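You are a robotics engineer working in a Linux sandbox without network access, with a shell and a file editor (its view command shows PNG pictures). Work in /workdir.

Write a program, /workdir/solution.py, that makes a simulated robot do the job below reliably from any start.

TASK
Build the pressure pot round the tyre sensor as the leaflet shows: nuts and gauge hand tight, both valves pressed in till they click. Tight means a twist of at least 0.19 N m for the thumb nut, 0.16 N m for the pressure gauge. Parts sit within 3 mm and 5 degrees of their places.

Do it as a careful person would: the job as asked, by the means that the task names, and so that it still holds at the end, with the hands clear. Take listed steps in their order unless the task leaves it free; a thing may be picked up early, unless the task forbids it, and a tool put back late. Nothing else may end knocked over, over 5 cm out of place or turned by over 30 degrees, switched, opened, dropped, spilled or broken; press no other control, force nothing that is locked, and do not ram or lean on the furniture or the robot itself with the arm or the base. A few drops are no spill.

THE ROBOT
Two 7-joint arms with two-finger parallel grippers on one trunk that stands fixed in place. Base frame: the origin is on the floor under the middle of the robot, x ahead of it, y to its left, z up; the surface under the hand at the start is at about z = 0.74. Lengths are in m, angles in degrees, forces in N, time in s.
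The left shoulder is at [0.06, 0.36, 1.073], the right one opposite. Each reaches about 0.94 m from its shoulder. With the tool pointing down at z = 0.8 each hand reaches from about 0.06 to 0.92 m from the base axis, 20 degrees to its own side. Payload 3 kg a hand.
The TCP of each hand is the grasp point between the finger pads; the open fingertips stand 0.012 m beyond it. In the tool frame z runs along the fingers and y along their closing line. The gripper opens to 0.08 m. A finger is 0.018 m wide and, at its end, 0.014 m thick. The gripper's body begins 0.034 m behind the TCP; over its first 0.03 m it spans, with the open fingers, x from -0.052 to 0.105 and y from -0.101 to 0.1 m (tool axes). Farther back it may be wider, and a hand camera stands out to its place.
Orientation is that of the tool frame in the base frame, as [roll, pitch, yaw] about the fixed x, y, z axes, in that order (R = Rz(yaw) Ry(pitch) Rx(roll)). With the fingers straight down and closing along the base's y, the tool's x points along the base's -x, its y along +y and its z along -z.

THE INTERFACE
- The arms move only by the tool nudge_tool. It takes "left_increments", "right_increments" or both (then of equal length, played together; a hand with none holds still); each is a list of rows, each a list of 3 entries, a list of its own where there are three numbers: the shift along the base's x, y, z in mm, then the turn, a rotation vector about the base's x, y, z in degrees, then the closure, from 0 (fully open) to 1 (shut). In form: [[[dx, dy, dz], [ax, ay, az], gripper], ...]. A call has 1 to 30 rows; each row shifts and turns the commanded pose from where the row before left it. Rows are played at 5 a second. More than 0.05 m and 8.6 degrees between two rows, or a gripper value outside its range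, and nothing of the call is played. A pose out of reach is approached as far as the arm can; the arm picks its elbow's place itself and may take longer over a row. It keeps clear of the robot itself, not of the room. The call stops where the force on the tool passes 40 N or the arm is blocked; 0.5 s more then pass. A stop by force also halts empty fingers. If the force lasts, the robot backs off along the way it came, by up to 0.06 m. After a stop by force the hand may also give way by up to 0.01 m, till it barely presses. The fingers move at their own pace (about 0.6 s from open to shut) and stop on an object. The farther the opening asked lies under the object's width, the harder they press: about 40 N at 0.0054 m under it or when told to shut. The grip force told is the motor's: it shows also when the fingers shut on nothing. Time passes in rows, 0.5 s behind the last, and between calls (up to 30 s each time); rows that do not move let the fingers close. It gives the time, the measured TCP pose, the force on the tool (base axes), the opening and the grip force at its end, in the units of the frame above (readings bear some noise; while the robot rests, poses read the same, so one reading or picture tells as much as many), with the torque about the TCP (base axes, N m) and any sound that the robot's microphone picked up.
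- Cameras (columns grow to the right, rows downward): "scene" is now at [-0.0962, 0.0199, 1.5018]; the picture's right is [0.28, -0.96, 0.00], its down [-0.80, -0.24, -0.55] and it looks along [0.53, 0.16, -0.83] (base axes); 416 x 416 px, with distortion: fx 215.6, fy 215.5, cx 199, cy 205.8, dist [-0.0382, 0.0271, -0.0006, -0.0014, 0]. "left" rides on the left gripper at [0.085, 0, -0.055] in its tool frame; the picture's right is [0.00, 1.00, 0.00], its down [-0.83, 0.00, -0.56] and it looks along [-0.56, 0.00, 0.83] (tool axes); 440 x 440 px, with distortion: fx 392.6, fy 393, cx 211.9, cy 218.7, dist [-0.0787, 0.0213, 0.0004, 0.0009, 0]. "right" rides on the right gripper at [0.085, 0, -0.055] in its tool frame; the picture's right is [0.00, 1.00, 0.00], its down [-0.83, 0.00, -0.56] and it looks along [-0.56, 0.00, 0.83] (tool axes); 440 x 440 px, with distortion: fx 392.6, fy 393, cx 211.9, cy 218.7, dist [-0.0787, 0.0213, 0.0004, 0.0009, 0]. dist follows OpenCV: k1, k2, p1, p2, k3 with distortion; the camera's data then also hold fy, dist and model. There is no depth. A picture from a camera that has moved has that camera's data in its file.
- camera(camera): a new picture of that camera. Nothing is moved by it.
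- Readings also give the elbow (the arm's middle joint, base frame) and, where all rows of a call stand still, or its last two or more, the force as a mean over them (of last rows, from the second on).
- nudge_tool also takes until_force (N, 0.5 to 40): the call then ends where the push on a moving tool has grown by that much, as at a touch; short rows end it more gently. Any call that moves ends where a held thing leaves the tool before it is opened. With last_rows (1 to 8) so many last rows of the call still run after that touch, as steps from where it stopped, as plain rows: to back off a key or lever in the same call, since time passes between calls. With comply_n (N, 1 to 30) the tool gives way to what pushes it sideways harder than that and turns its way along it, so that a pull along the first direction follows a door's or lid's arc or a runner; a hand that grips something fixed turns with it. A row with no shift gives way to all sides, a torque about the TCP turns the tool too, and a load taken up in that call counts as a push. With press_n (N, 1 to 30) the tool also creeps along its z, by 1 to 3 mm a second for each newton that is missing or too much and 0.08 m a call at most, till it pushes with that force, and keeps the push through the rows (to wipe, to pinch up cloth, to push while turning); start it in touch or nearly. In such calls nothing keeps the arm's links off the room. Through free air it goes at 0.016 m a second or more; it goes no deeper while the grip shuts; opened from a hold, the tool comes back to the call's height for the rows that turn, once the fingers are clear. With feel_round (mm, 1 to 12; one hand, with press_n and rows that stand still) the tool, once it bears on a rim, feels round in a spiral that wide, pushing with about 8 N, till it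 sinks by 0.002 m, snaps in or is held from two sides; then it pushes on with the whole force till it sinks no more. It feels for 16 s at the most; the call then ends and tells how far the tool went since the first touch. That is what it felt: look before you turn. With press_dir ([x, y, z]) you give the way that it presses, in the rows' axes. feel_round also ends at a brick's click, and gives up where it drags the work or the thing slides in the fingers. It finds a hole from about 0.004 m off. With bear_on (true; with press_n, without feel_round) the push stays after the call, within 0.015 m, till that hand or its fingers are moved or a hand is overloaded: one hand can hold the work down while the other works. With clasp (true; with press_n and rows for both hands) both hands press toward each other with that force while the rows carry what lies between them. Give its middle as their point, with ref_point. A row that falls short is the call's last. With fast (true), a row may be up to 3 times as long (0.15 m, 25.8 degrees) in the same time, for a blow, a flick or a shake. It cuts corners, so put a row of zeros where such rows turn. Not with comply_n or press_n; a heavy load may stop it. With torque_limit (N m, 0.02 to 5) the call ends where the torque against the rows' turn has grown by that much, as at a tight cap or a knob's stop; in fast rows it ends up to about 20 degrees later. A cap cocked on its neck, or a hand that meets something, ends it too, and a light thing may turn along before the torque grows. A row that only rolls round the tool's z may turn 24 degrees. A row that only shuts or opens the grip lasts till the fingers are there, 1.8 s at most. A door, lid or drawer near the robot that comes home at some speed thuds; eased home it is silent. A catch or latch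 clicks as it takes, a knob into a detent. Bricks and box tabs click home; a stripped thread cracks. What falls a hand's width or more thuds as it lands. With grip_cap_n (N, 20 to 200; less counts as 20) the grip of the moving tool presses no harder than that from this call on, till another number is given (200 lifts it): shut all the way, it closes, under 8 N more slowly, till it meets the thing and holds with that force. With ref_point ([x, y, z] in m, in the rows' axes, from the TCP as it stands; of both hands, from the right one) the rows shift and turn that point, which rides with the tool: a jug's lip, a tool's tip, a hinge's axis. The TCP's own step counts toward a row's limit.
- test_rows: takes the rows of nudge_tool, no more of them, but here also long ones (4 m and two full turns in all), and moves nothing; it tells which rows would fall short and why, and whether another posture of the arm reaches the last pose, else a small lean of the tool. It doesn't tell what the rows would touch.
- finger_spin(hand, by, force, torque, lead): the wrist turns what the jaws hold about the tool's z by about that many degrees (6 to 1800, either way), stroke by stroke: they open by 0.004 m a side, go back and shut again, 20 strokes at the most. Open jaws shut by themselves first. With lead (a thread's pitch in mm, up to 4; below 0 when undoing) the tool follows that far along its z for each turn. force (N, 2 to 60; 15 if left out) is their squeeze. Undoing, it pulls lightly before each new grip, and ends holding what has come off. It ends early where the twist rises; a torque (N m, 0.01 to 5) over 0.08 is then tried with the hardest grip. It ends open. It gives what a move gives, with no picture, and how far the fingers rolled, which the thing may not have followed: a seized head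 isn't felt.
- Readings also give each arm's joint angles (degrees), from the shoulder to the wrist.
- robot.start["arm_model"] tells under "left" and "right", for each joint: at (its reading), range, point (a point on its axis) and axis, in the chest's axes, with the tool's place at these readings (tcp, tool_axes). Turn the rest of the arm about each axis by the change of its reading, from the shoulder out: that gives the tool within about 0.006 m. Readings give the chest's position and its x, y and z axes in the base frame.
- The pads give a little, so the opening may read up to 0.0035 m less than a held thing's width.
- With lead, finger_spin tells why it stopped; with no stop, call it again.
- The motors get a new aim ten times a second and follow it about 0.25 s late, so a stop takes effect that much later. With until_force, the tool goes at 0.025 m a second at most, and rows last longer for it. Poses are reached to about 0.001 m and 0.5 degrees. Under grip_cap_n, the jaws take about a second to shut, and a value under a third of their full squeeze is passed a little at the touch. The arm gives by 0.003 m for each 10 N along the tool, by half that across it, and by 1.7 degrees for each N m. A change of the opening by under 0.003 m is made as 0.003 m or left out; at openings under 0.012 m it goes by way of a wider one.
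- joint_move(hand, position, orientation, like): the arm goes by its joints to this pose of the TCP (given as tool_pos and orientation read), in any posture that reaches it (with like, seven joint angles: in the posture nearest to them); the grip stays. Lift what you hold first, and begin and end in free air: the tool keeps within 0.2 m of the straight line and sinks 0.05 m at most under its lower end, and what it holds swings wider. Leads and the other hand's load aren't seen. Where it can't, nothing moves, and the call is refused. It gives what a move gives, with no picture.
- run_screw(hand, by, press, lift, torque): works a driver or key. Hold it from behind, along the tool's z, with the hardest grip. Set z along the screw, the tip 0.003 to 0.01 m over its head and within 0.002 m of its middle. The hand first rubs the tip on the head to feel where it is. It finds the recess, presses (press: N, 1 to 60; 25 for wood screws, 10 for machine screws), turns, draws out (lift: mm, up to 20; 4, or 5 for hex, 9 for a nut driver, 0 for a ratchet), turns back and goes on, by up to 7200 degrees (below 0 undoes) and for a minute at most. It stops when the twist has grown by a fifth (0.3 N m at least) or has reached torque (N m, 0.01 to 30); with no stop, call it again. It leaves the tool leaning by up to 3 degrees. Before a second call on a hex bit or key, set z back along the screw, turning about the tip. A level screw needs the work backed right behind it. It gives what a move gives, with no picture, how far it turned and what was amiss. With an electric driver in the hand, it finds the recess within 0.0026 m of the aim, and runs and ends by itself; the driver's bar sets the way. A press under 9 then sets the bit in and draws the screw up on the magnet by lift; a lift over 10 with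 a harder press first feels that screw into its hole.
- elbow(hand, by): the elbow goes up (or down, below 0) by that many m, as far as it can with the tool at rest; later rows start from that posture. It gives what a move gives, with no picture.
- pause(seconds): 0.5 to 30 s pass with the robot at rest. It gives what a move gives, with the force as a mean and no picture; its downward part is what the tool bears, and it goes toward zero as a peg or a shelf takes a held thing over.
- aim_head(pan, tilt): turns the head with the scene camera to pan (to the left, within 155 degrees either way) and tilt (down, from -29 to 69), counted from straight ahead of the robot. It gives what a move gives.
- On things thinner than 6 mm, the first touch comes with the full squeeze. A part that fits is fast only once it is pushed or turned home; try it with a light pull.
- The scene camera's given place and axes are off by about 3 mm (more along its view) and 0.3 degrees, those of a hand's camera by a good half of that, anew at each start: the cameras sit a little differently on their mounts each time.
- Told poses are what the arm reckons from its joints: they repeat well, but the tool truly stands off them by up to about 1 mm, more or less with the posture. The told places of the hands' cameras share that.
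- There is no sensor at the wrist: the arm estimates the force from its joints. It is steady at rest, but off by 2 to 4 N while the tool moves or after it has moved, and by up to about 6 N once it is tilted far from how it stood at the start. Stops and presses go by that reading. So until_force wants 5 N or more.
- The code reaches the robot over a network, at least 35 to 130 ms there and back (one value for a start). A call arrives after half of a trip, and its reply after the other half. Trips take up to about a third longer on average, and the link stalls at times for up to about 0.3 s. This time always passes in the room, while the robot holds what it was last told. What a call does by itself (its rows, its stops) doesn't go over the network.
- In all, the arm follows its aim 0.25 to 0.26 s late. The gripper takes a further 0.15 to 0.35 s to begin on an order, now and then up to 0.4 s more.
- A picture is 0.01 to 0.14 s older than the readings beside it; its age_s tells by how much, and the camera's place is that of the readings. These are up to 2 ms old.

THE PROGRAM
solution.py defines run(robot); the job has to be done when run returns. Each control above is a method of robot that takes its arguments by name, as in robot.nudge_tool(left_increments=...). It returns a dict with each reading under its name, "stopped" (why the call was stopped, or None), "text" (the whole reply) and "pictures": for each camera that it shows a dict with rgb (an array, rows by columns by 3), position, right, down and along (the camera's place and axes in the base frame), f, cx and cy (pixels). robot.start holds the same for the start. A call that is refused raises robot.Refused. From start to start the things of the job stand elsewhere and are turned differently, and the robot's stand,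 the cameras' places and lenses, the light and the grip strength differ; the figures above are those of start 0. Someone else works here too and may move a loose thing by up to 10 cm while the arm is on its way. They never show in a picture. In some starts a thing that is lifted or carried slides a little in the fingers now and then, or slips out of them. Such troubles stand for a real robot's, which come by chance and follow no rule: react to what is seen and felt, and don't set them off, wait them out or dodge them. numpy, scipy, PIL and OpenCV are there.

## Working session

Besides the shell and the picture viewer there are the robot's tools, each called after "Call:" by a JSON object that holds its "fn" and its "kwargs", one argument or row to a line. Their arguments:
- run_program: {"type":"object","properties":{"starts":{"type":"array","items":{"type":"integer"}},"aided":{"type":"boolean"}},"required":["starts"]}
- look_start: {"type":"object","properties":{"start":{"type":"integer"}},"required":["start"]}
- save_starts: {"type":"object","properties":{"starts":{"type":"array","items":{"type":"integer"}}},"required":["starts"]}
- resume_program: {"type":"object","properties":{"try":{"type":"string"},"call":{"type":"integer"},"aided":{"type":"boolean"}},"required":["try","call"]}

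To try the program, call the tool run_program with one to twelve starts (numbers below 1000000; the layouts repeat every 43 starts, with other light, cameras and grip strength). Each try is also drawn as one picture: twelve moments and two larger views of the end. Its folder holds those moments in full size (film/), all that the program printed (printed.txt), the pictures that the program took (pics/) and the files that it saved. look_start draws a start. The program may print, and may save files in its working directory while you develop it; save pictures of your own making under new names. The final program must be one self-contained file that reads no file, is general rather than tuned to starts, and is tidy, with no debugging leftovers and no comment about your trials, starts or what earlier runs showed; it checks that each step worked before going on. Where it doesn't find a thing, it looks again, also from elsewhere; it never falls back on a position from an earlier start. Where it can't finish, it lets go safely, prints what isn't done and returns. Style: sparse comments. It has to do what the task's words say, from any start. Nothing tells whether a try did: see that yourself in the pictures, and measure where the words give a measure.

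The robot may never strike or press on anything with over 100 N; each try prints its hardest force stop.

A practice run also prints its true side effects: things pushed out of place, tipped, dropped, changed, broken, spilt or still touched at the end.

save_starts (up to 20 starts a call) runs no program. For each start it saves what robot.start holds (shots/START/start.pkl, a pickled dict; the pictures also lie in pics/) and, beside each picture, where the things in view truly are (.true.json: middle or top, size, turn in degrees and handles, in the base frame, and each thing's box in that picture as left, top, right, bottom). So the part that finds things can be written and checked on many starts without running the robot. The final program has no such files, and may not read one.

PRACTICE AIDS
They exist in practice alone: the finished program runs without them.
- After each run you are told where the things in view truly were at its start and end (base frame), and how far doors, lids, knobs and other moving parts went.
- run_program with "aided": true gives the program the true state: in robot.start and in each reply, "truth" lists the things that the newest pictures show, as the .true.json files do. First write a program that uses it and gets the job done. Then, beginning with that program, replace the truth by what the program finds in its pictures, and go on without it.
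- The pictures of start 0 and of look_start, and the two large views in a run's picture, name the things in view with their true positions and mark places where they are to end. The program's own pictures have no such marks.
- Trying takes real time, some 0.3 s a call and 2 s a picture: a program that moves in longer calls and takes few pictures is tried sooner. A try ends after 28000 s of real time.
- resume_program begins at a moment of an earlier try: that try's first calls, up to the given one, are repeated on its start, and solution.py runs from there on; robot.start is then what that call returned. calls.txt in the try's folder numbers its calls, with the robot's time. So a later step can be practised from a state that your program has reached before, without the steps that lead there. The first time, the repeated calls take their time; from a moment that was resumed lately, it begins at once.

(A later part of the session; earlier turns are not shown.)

```bash
cd /workdir; wc -l src/*.py; ls dev
```

```text
   241 src/a_geom.py
    68 src/b_models.py
   157 src/c_vision.py
   332 src/d_detect.py
   232 src/e_arm.py
   227 src/f_plan.py
   133 src/g_find.py
   374 src/h_handle.py
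   403 src/i_job.py
    14 src/j_run.py
  2181 total
a1.py
a2.py
a3.py
a4.py
a5.py
a6.py
a7.py
a8.py
b1.py
b2.py
b3.py
b4.py
ba.py
build.py
cv.py
d1.py
d2.py
d3.py
d4.py
d5.py
data.py
dims.py
e1.py
e2.py
e3.py
e4.py
e5.py
e6.py
e7.py
e8.py
fake.py
hv.py
jq.py
jq2.py
lay.py
lay2.py
lib0.py
mj.py
mont.py
off.py
pv.py
replay.py
res.py
sub.py
t1.py
t2.py
t3.py
t4.py
t5.py
t6.py
t7.py
t8.py
t9.py
tp.py
tr.py
views.py
vw.py
x_collect.py
x_dev.py
x_drop.py
x_end.py
x_epi.py
x_fast.py
x_full.py
x_nut.py
x_part.py
x_press.py
x_res.py
x_strip.py
x_valve.py
x_wash.py
y_touch.py
```

```bash
cd /workdir; cat src/a_geom.py src/b_models.py src/c_vision.py
```

```text
import contextlib
import copy
import functools
import itertools

import cv2
import numpy as np
from scipy import ndimage
from scipy.spatial.transform import Rotation

# Lengths are in mm, angles in degrees, poses are 4 x 4 matrices in the base frame.
X, Y, Z = np.eye(3)
TABLE_Z, BOARD_Z = 740.0, 751.0
DOWN = np.diag([-1.0, 1.0, -1.0])


def unit(v):
    v = np.asarray(v, float)
    return v / (np.linalg.norm(v, axis=-1, keepdims=True) + 1e-12)


def turn(axis, angle=1.0):
    return Rotation.from_rotvec(np.asarray(axis, float) * angle, degrees=True).as_matrix()


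def rotvec(R):
    return Rotation.from_matrix(R).as_rotvec(degrees=True)


def pose(p=(0, 0, 0), R=np.eye(3)):
    T = np.eye(4)
    T[:3, :3], T[:3, 3] = R, p
    return T


def flat(x, y, z, yaw=0.0):
    return pose((x, y, z), turn(Z, yaw))


def inv(T):
    return pose(-T[:3, :3].T @ T[:3, 3], T[:3, :3].T)


def apply(T, P):
    return np.asarray(P, float) @ T[:3, :3].T + T[:3, 3]


def shifted(T, d):
    return pose(T[:3, 3] + d, T[:3, :3])


def yaw_of(v):
    return float(np.degrees(np.arctan2(v[1], v[0])))


def heading(yaw):
    return np.array([np.cos(np.radians(yaw)), np.sin(np.radians(yaw)), 0.0])


def wrap(a, period=360.0):
    return (a + period / 2) % period - period / 2


def angle(a, b):
    return float(np.degrees(np.arccos(np.clip(unit(a) @ unit(b), -1, 1))))


def swing(a, b):
    """The smallest rotation that takes direction a to b."""
    axis = np.cross(unit(a), unit(b))
    if np.linalg.norm(axis) < 1e-9:
        axis = np.cross(a, X if abs(unit(a)[0]) < 0.9 else Y)
    return turn(unit(axis), angle(a, b))


def gap(a, b):
    return float(np.linalg.norm(np.asarray(a)[:2] - np.asarray(b)[:2]))


class Round:
    """A cylinder, bored or not, along the z of its own frame."""

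    def __init__(self, r, z0, z1, bore=0.0, at=None, rims="tb", wall=True, holes="tb", arcs=None, colour="grey"):
        self.r, self.z0, self.z1, self.bore = r, z0, z1, bore
        self.at = np.eye(4) if at is None else at
        self.wall, self.arcs, self.colour, self.glass = wall, arcs, colour, colour in ("teal", None)
        ends = {"t": z1, "b": z0}
        self.circles = [(r, ends[e]) for e in rims] + [(bore, ends[e]) for e in holes if bore]
        ring = np.array([heading(a) for a in range(0, 360, 15)])
        self.corners = np.vstack([r * ring + z * Z for z in (z0, z1)])
        self.mouths = [bore * ring + z * Z for z in (z0, z1) if bore]

    def lines(self, eye, step):
        P, D = [np.zeros((0, 3))], [np.zeros((0, 3))]
        for r, z in self.circles:
            a = np.linspace(0, 2 * np.pi, max(12, int(2 * np.pi * r / step)), endpoint=False)
            if self.arcs and r == self.r:
                a = a[self.arcs(np.degrees(a))]
            P.append(np.c_[r * np.cos(a), r * np.sin(a), np.full(len(a), z)])
            D.append(np.c_[-np.sin(a), np.cos(a), np.zeros(len(a))])
        far = np.hypot(eye[0], eye[1])
        if self.wall and far > self.r:
            n = max(1, int((self.z1 - self.z0) / step))
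            z = self.z0 + (np.arange(n) + 0.5) * (self.z1 - self.z0) / n
            for side in (-1, 1):
                a = np.arctan2(eye[1], eye[0]) + side * np.arccos(self.r / far)
                P.append(np.c_[np.full(n, self.r * np.cos(a)), np.full(n, self.r * np.sin(a)), z])
                D.append(np.tile(Z, (n, 1)))
        return np.vstack(P), np.vstack(D)

    def hides(self, P, eye, margin):
        d = eye - P
        dz = np.where(abs(d[:, 2]) < 1e-6, 1e-6, d[:, 2])
        ta, tb = (self.z0 - margin - P[:, 2]) / dz, (self.z1 + margin - P[:, 2]) / dz
        lo, hi = np.maximum(np.minimum(ta, tb), 0), np.minimum(np.maximum(ta, tb), 1)
        p, d = P[:, :2], d[:, :2]
        near = np.clip(-(p * d).sum(1) / ((d * d).sum(1) + 1e-9), lo, np.maximum(lo, hi))
        r_lo, r_hi, r_near = (np.linalg.norm(p + t[:, None] * d, axis=1) for t in (lo, hi, near))
        return (lo < hi) & (r_near < self.r + margin) & (np.maximum(r_lo, r_hi) > self.bore - margin)

    def distance(self, P):
        rho = np.hypot(P[..., 0], P[..., 1])
        dr = np.maximum(rho - self.r, self.bore - rho) if self.bore else rho - self.r
        dz = np.maximum(P[..., 2] - self.z1, self.z0 - P[..., 2])
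        return np.hypot(np.maximum(dr, 0), np.maximum(dz, 0)) + np.minimum(np.maximum(dr, dz), 0)

    def shell(self, step):
        rings = [(self.r, z) for z in np.linspace(self.z0, self.z1, int((self.z1 - self.z0) / step) + 2)]
        rings += [(r, z) for r in np.arange(self.bore, self.r, step) for z in (self.z0, self.z1)]
        P = []
        for r, z in rings:
            a = np.linspace(0, 2 * np.pi, max(8, int(2 * np.pi * r / step)), endpoint=False)
            P.append(np.c_[r * np.cos(a), r * np.sin(a), np.full(len(a), z)])
        return np.vstack(P)


class Block:
    """A box whose upright edges may be rounded."""

    mouths = ()

    def __init__(self, xs, ys, zs, corner=0.0, at=None, rims="tb", colour="grey"):
        self.lo, self.hi = np.array([xs, ys, zs], float).T
        self.at = np.eye(4) if at is None else at
        self.corner, self.rims, self.colour, self.glass = corner, rims, colour, colour is None
        ring = self.outline(corner / 2)[0] if corner else np.array([[x, y, 0] for x in xs for y in ys])
        self.corners = np.vstack([ring + z * Z for z in zs])

    def outline(self, step):
        c, (x0, y0, _), (x1, y1, _) = self.corner, self.lo, self.hi
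        hubs = np.array([[x1 - c, y1 - c, 0], [x0 + c, y1 - c, 0], [x0 + c, y0 + c, 0], [x1 - c, y0 + c, 0]])
        P, D = [], []
        for k in range(4):
            n = int(c * np.pi / 2 / step)
            for a in 90 * k + (np.arange(n) + 0.5) * 90 / max(n, 1):
                P.append([hubs[k] + c * heading(a)])
                D.append([heading(a + 90)])
            side = hubs[(k + 1) % 4] - hubs[k]
            n = int(np.linalg.norm(side) / step)
            P.append(hubs[k] + c * heading(90 * k + 90) + np.outer((np.arange(n) + 0.5) / max(n, 1), side))
            D.append(np.tile(unit(side), (n, 1)))
        return np.vstack(P), np.vstack(D)

    def lines(self, eye, step):
        if not self.rims:
            return np.zeros((0, 3)), np.zeros((0, 3))
        P, D = self.outline(step)
        ends = {"t": self.hi[2], "b": self.lo[2]}
        return np.vstack([P + ends[e] * Z for e in self.rims]), np.vstack([D] * len(self.rims))

    def hides(self, P, eye, margin):
        if self.corner:
            t = np.linspace(0, 1, 25) ** 2 * np.linalg.norm(self.hi - self.lo)
            return (self.distance(P[:, None] + unit(eye - P)[:, None] * t[:, None]) < margin).any(1)
        d = np.where(abs(eye - P) < 1e-6, 1e-6, eye - P)
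        ta, tb = (self.lo - margin - P) / d, (self.hi + margin - P) / d
        return np.maximum(np.minimum(ta, tb).max(1), 0) < np.minimum(np.maximum(ta, tb).min(1), 1)

    def distance(self, P):
        q = abs(P - (self.lo + self.hi) / 2) - (self.hi - self.lo) / 2
        a, b = q[..., 0] + self.corner, q[..., 1] + self.corner
        dr = np.hypot(np.maximum(a, 0), np.maximum(b, 0)) + np.minimum(np.maximum(a, b), 0) - self.corner
        return np.hypot(np.maximum(dr, 0), np.maximum(q[..., 2], 0)) + np.minimum(np.maximum(dr, q[..., 2]), 0)

    def shell(self, step):
        axes = [np.linspace(a, b, max(2, int(np.ceil((b - a) / step)) + 1)) for a, b in zip(self.lo, self.hi)]
        P = np.stack(np.meshgrid(*axes, indexing="ij"), -1).reshape(-1, 3)
        return P[((P == self.lo) | (P == self.hi)).any(1)]


class Wire:
    """Edges to be seen, with no body."""

    glass = True

    def __init__(self, points):
        self.points, self.at = np.array(points, float), np.eye(4)

    def lines(self, eye, step):
        P, D = [], []
        for a, b in zip(self.points, self.points[1:]):
            n = max(1, int(np.linalg.norm(b - a) / step))
            P.append(a + np.outer((np.arange(n) + 0.5) / n, b - a))
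            D.append(np.tile(unit(b - a), (n, 1)))
        return np.vstack(P), np.vstack(D)


def hidden(P, eye, bodies, margin):
    """Which points the (shape, pose) pairs hide from the eye."""
    out = np.zeros(len(P), bool)
    for shape, T in bodies:
        for piece in shape:
            if not piece.glass:
                back = inv(T @ piece.at)
                out |= piece.hides(apply(back, P), apply(back, eye), margin)
    return out


def distance(P, bodies):
    out = np.full(np.shape(P)[:-1], 1e4)
    for shape, T in bodies:
        for piece in shape:
            out = np.minimum(out, piece.distance(apply(inv(T @ piece.at), P)))
    return out


@functools.lru_cache(1024)
def piece_shell(piece, step):
    return apply(piece.at, piece.shell(step))


def shell(shape, step):
    return np.vstack([piece_shell(piece, step) for piece in shape])


def placed(shape, T):
    """The shape as it lies in a frame where its pose is T."""
    pieces = [copy.copy(piece) for piece in shape]
    for piece in pieces:
        piece.at = T @ piece.at
    return pieces
ROD_RADIUS, ROD_TOP, PLATE_TOP, DISC_TOP, SOCKET_TOP = 61.0, 106.0, 16.0, 26.0, 30.0
SEAL_HEIGHT, TUBE_HEIGHT, LID_PLATE, LID_TOP, WASHER_HEIGHT = 5.0, 55.0, 8.0, 28.0, 3.0
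LID_LEVEL = PLATE_TOP + 2 * SEAL_HEIGHT + TUBE_HEIGHT
RODS = [ROD_RADIUS * heading(a) for a in (0, 120, 240)]
SOCKETS = {"safety valve": np.array([-78.0, -55.0, SOCKET_TOP]), "filler valve": np.array([-78.0, 55.0, SOCKET_TOP])}
VALVE_STEM, GAUGE_STEM, BRACKET_HEIGHT = 11.7, 9.0, 6.0
STEM = pose((14.5, 0, 8.3), turn(Y, 69.7))

SHAPES = {
    "base": [Block((-96.6, 77.3), (-79.4, 79.4), (2.3, PLATE_TOP - 0.3), colour="blue"), Block((-94, 75), (-77, 77), (0, 2), rims="", colour=None),
             Round(46.7, PLATE_TOP, 22, rims="t", wall=False), Round(45.6, 22, DISC_TOP, rims="t", wall=False),
             Block((-23.5, 11.5), (-36, 36), (DISC_TOP, DISC_TOP + BRACKET_HEIGHT), rims="", colour=None),
             Round(10.8, PLATE_TOP, SOCKET_TOP - 0.2, 3.7, pose(SOCKETS["safety valve"] * [1, 1, 0]), holes="t", colour="red"),
             Round(10.8, PLATE_TOP, SOCKET_TOP - 0.2, 6.05, pose(SOCKETS["filler valve"] * [1, 1, 0]), holes="t", colour="brass"),
             *[Round(2.95, PLATE_TOP, ROD_TOP - 1.3, at=pose(p), rims="") for p in RODS],
             *[Round(2.15, ROD_TOP - 1.3, ROD_TOP - 0.3, at=pose(p), rims="t", wall=False) for p in RODS]],
    "safety valve": [Round(3.4, 0, 11.5, rims="b"), Round(7.8, 11.5, 29.5, rims="b", colour="red"),
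                     Round(9.75, 29.5, 37.2, colour="red")],
    "filler valve": [Round(4.8, 0, 11.6, rims="b", colour="brass"), Round(8.8, 11.6, 27.6, colour="brass"),
                     Round(6, 27.6, 29.5, rims="", wall=False, colour="brass"), Round(3.6, 29.5, 47.3, rims="t", colour="brass")],
    "sensor": [Block((-14.5, 14.5), (-33, 33), (0.1, 13.1), 8, colour="black"), Block((-8.1, 8.1), (3.8, 26.1), (13.4, 13.41), rims="t"),
               Round(6.7, 3, 20, at=STEM, rims="t"), Round(4.4, 20, 31, at=STEM, rims="", wall=False),
               Round(3.7, 31, 37.5, at=STEM, colour="brass")],
    "seal": [Round(56.4, 0.3, SEAL_HEIGHT - 0.6, 48.3, colour="red")],
    "tube": [Round(54.45, 0, TUBE_HEIGHT - 1, 48.4, colour="teal")],
    "lid": [Round(56.9, 0.2, LID_PLATE - 0.3, arcs=lambda a: abs(wrap(a, 120)) > 11.5),
            Round(16.1, LID_PLATE - 0.3, LID_TOP - 0.8, 6.35, holes="t"),
            *[Round(12, 0.2, LID_PLATE - 0.3, 3.45, flat(*p, yaw_of(p)), arcs=lambda a: abs(wrap(a)) < 112) for p in RODS]],
    "washer": [Round(8.8, 0, WASHER_HEIGHT, 3.8)],
    "nut": [Round(7.4, 0, 5, 3.1, rims="b", colour="brass"), Round(12.6, 5, 14.3, 3.4, colour="black")],
    "gauge": [Round(5, 0, 18.5, rims="b", colour="brass"), Round(24.9, 18.5, 34.7, colour="black"), Round(25.3, 34.7, 39.8, rims="t"),
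              Round(22.4, 39.8, 39.81, rims="t", wall=False)],
}

# The board's frame lies on its top face, x away from the robot.
PEGS = [np.array([-35.0, y, 8.0]) for y in (-150, -205, -260)]
HOLDER_TOP = 14.3
HOLDERS = {kind: Round(radius, 0, HOLDER_TOP, bore, flat(x, -330, 0), holes="t")
           for kind, x, radius, bore in (("safety valve", -75, 12.2, 4.3), ("filler valve", 0, 13.6, 5.6), ("gauge", 95, 13.6, 5.6))}
RAILS = [Block((x - 60, x + 60), (y + s - 2.5, y + s + 2.5), (0, 8), rims="t")
         for x, y in ((85, 330), (-65, 330), (80, -190)) for s in (-30, 30)]
BOARD = [Block((-165, 165), (-400, 400), (TABLE_Z - BOARD_Z, 0), rims="t"), *HOLDERS.values(), *RAILS,
         *[Round(5.5, 0, 8, at=pose(p * [1, 1, 0]), rims="", wall=False) for p in PEGS]]
FLOOR = [Block((x, x + 100), (y, y + 200), (-1, 0)) for x in (-299, -199, -99) for y in range(-700, 700, 200)]
# The leaflet's frame lies on the table at the middle of its front foot.
LEAFLET = [Block((-2, 100), (-222, 222), (0, 290), at=pose(R=turn(Y, 20)))]

MOUNT = pose((85, 0, -54.45), np.array([Y, -unit([0.8266, 0, 0.5628]), unit([-0.5628, 0, 0.8266])]).T)
PAD_OUTLINE = np.array([
    [9.81, 8.74, -2.06], [9.82, 8.52, 9.22], [9.68, -1.95, 9.11], [1.66, 0.23, 13.06], [1.49, 0.29, 11.02],
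    [-3.29, 0.22, 13.18], [-8.02, 0.21, 11.98], [-10.3, 0.5, 7.39], [-6.39, 0.48, 2.37], [-9.46, 0.25, 1.98],
    [-6.73, -0.85, -5.9], [-7.22, 7.55, -5.82]])
TIP = 12.0
PALM = [Block((-23.5, 23.5), (-103, 103), (-70, -34)), Block((-31, 31), (-103, 103), (-120, -70)),
        Block((-53, -23), (-19, 19), (-80, -41)),
        Block((-20, 20), (-18, 18), (-26, 1), at=MOUNT @ pose(R=turn(Z, 90))),
        Block((23, 80), (-7, 7), (-100, -70)), Round(47, -260, -107)]


@functools.lru_cache(64)
def fingers(opening):
    half = opening / 2
    return [Block((-w, w), sorted((s * (half + a), s * (half + b))), zs)
            for s in (-1, 1) for w, a, b, zs in ((9, 0, 14.5, (-6, TIP)), (10, 7, 21, (-16, -6)), (11, 11, 27, (-34, -16)))]


def pad_outlines(opening):
    return [Wire((PAD_OUTLINE + Y * opening / 2) * [1, s, 1]) for s in (-1, 1)]
class View:
    """A picture with its camera; a hand's view also knows where the tool and the fingers were."""

    def __init__(self, picture, arm=None):
        u, _, vt = np.linalg.svd(np.array([picture["right"], picture["down"], picture["along"]], float).T)
        self.told = pose(1000 * np.array(picture["position"], float), u @ vt)
        self.camera = self.told
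        self.focal = np.array([picture["f"], picture.get("fy", picture["f"])], float)
        self.centre = np.array([picture["cx"], picture["cy"]], float)
        self.dist = np.array(picture.get("dist", np.zeros(5)), float)
        self.rgb = np.asarray(picture["rgb"], np.float32)
        self.size = np.array(self.rgb.shape[1::-1])
        self.arm, self.covers, self.shades = arm, [], None
        if arm:
            self.tool, self.opening = self.told @ inv(MOUNT), arm.opening
            self.camera, self.covers = self.tool @ arm.mount, [(fingers(self.opening), self.tool)]
        r, g, b = cv2.split(cv2.GaussianBlur(self.rgb, (0, 0), 0.7) / np.median(self.rgb, axis=(0, 1)).clip(1)
                            * np.median(self.rgb[..., 1]))
        tones = cv2.merge([(r + g + b) / 3, 1.5 * (r - g), 1.5 * (b - g)])
        self.slopes = [cv2.Scharr(tones, cv2.CV_32F, k, 1 - k) / 32 for k in (1, 0)]
        self.light = cv2.GaussianBlur(tones[..., 0], (0, 0), 2)
        self.grain = float(np.median(np.linalg.norm(self.slopes[0], axis=-1)))

    @property
    def eye(self):
        return self.camera[:3, 3]

    def from_tool(self):
        """The same view with the tool's frame for the world."""
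        view = copy.copy(self)
        view.camera, view.covers = self.arm.mount, [(fingers(self.opening), np.eye(4))]
        return view

    def project(self, P):
        q = (np.asarray(P, float) - self.eye) @ self.camera[:3, :3]
        depth = np.maximum(q[..., 2], 1.0)
        x, y = np.clip(q[..., 0] / depth, -2, 2), np.clip(q[..., 1] / depth, -2, 2)
        k1, k2, p1, p2, k3 = self.dist
        r = x * x + y * y
        return self.centre + self.focal * np.stack(
            [x * k + 2 * p1 * x * y + p2 * (r + 2 * x * x), y * k + p1 * (r + 2 * y * y) + 2 * p2 * x * y], -1)

    def rays(self, uv):
        K = np.array([[self.focal[0], 0, self.centre[0]], [0, self.focal[1], self.centre[1]], [0, 0, 1]])
        xy = cv2.undistortPoints(np.asarray(uv, float).reshape(-1, 1, 2), K, self.dist)[:, 0]
        return unit(np.c_[xy, np.ones(len(xy))] @ self.camera[:3, :3].T)

    def on_level(self, uv, z):
        d = self.rays(uv)
        return self.eye + d * ((z - self.eye[2]) / np.minimum(d[:, 2], -1e-3))[:, None]

    def inside(self, uv, margin=3):
        return ((uv > margin) & (uv < self.size - 1 - margin)).all(-1)

    def edge_strength(self, uv, normal):
        """Contrast across the given normals at these pixels, against the picture's grain."""
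        u, v = (np.ascontiguousarray(uv[..., k], np.float32) for k in (0, 1))
        gx, gy = (cv2.remap(s, u, v, cv2.INTER_CUBIC) for s in self.slopes)
        nx, ny = normal[..., 0, None], normal[..., 1, None]
        across = np.linalg.norm(gx * nx + gy * ny, axis=-1)
        along = np.linalg.norm(gy * nx - gx * ny, axis=-1)
        return np.maximum(across - 0.7 * along, 0)


class Trace:
    """The visible edges of a posed shape in one view, and the picture's edges along their normals."""

    def __init__(self, view, shape, T, reach, covers=(), spacing=3.0):
        step = spacing * np.linalg.norm(T[:3, 3] - view.eye) / view.focal[0]
        P, D = [], []
        for piece in shape:
            at = T @ piece.at
            p, d = piece.lines(apply(inv(at), view.eye), step)
            P.append(apply(at, p))
            D.append(d @ at[:3, :3].T)
        P, D = np.vstack(P), np.vstack(D)
        keep = view.inside(view.project(P))
        P, D = P[keep], D[keep]
        keep = ~(hidden(P, view.eye, [(shape, T), *covers], -0.15) | hidden(P, view.eye, view.covers, 0.7))
        P, D = P[keep], D[keep]
        uv = view.project(P)
        jac = np.stack([(view.project(P + 0.1 * e) - uv) / 0.1 for e in (X, Y, Z)], -1)
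        tangent = unit(np.einsum("nij,nj->ni", jac, D))
        self.view, self.P, self.uv = view, P, uv
        self.normal = np.c_[-tangent[:, 1], tangent[:, 0]]
        self.pull = np.einsum("ni,nij->nj", self.normal, jac)
        self.light = view.light[uv[:, 1].astype(int), uv[:, 0].astype(int)]
        self.offsets = np.arange(-reach, reach + 0.1, 0.5)
        if not len(P):
            self.profile = np.zeros((0, len(self.offsets)))
            return
        at = uv[:, None] + self.normal[:, None] * self.offsets[:, None]
        normal = np.broadcast_to(self.normal[:, None], at.shape)
        self.profile = sum(view.edge_strength(at + k * tangent[:, None], normal) for k in (-1, 0, 1)) / 3

    def peaks(self):
        e = self.profile
        left, mid, right = e[:, :-2], e[:, 1:-1], e[:, 2:]
        top = (mid >= left) & (mid > right)
        place = self.offsets[1:-1] + 0.25 * np.clip((left - right) / np.minimum(left - 2 * mid + right, -1e-9), -1, 1)
        soft = 2 * self.view.grain + 0.015 * self.light[:, None]
        return place, top * mid ** 2 / (mid ** 2 + soft ** 2)

    def match(self, shift, width):
        """For each edge point, the likely offset of its edge in the picture and how sure that is."""
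        place, weight = self.peaks()
        w = weight * np.exp(-0.5 * ((place - shift[:, None]) / width) ** 2)
        total = w.sum(1)
        return (w * place).sum(1) / (total + 1e-9), total / (total + 0.25)

    def support(self, width):
        place, weight = self.peaks()
        return (weight * np.exp(-0.5 * (place / width) ** 2)).max(1, initial=0)

    def about(self, centre):
        return np.c_[self.pull, np.radians(np.cross(self.P - centre, self.pull))]


def moved(T, x):
    return pose(T[:3, 3] + x[:3], turn(x[3:]) @ T[:3, :3])


def fit(views, shape, T, spread, widths=(3.0, 1.5, 0.8), covers=(), spacing=3.0):
    """Pull a shape onto the edges in the views. spread: how far each shift and turn may be off."""
    prior = np.diag(1 / np.square(np.asarray(spread, float) + 1e-4))
    start = T
    for width in widths:
        traces = [Trace(v, shape, T, 2.5 * width + 2, covers, spacing) for v in views]
        jac = [t.about(T[:3, 3]) for t in traces]
        off = np.r_[T[:3, 3] - start[:3, 3], rotvec(T[:3, :3] @ start[:3, :3].T)]
        x = np.zeros(6)
        for _ in range(4):
            H, g = prior.copy(), -prior @ off
            for t, J in zip(traces, jac):
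                target, sure = t.match(J @ x, width)
                Jw = J.T * sure / (2 * width) ** 2
                H += Jw @ J
                g += Jw @ target
            x = np.linalg.solve(H, g)
        T = moved(T, x)
    return T, support(views, shape, T, covers, spacing)


def support(views, shape, T, covers=(), spacing=3.0, width=0.8):
    """The share of the shape's visible edges that the views bear out."""
    s = np.concatenate([Trace(v, shape, T, 2 * width + 1.5, covers, spacing).support(width) for v in views])
    return float(s.sum() / (len(s) + 3))


def find_mount(view):
    """Where the camera really sits on its hand, from the outline of the open finger pads."""
    bare = copy.copy(view)
    bare.camera, bare.covers = MOUNT, []
    T, share = max((fit([bare], pad_outlines(view.opening), pose(depth * MOUNT[:3, 2]), [2, 2, 2, 0.1, 0.1, 0.1],
                        (8, 5, 3, 1.5, 0.8, 0.8), spacing=2) for depth in (0, -4, 4)), key=lambda found: found[1])
    return inv(T) @ MOUNT, share
```

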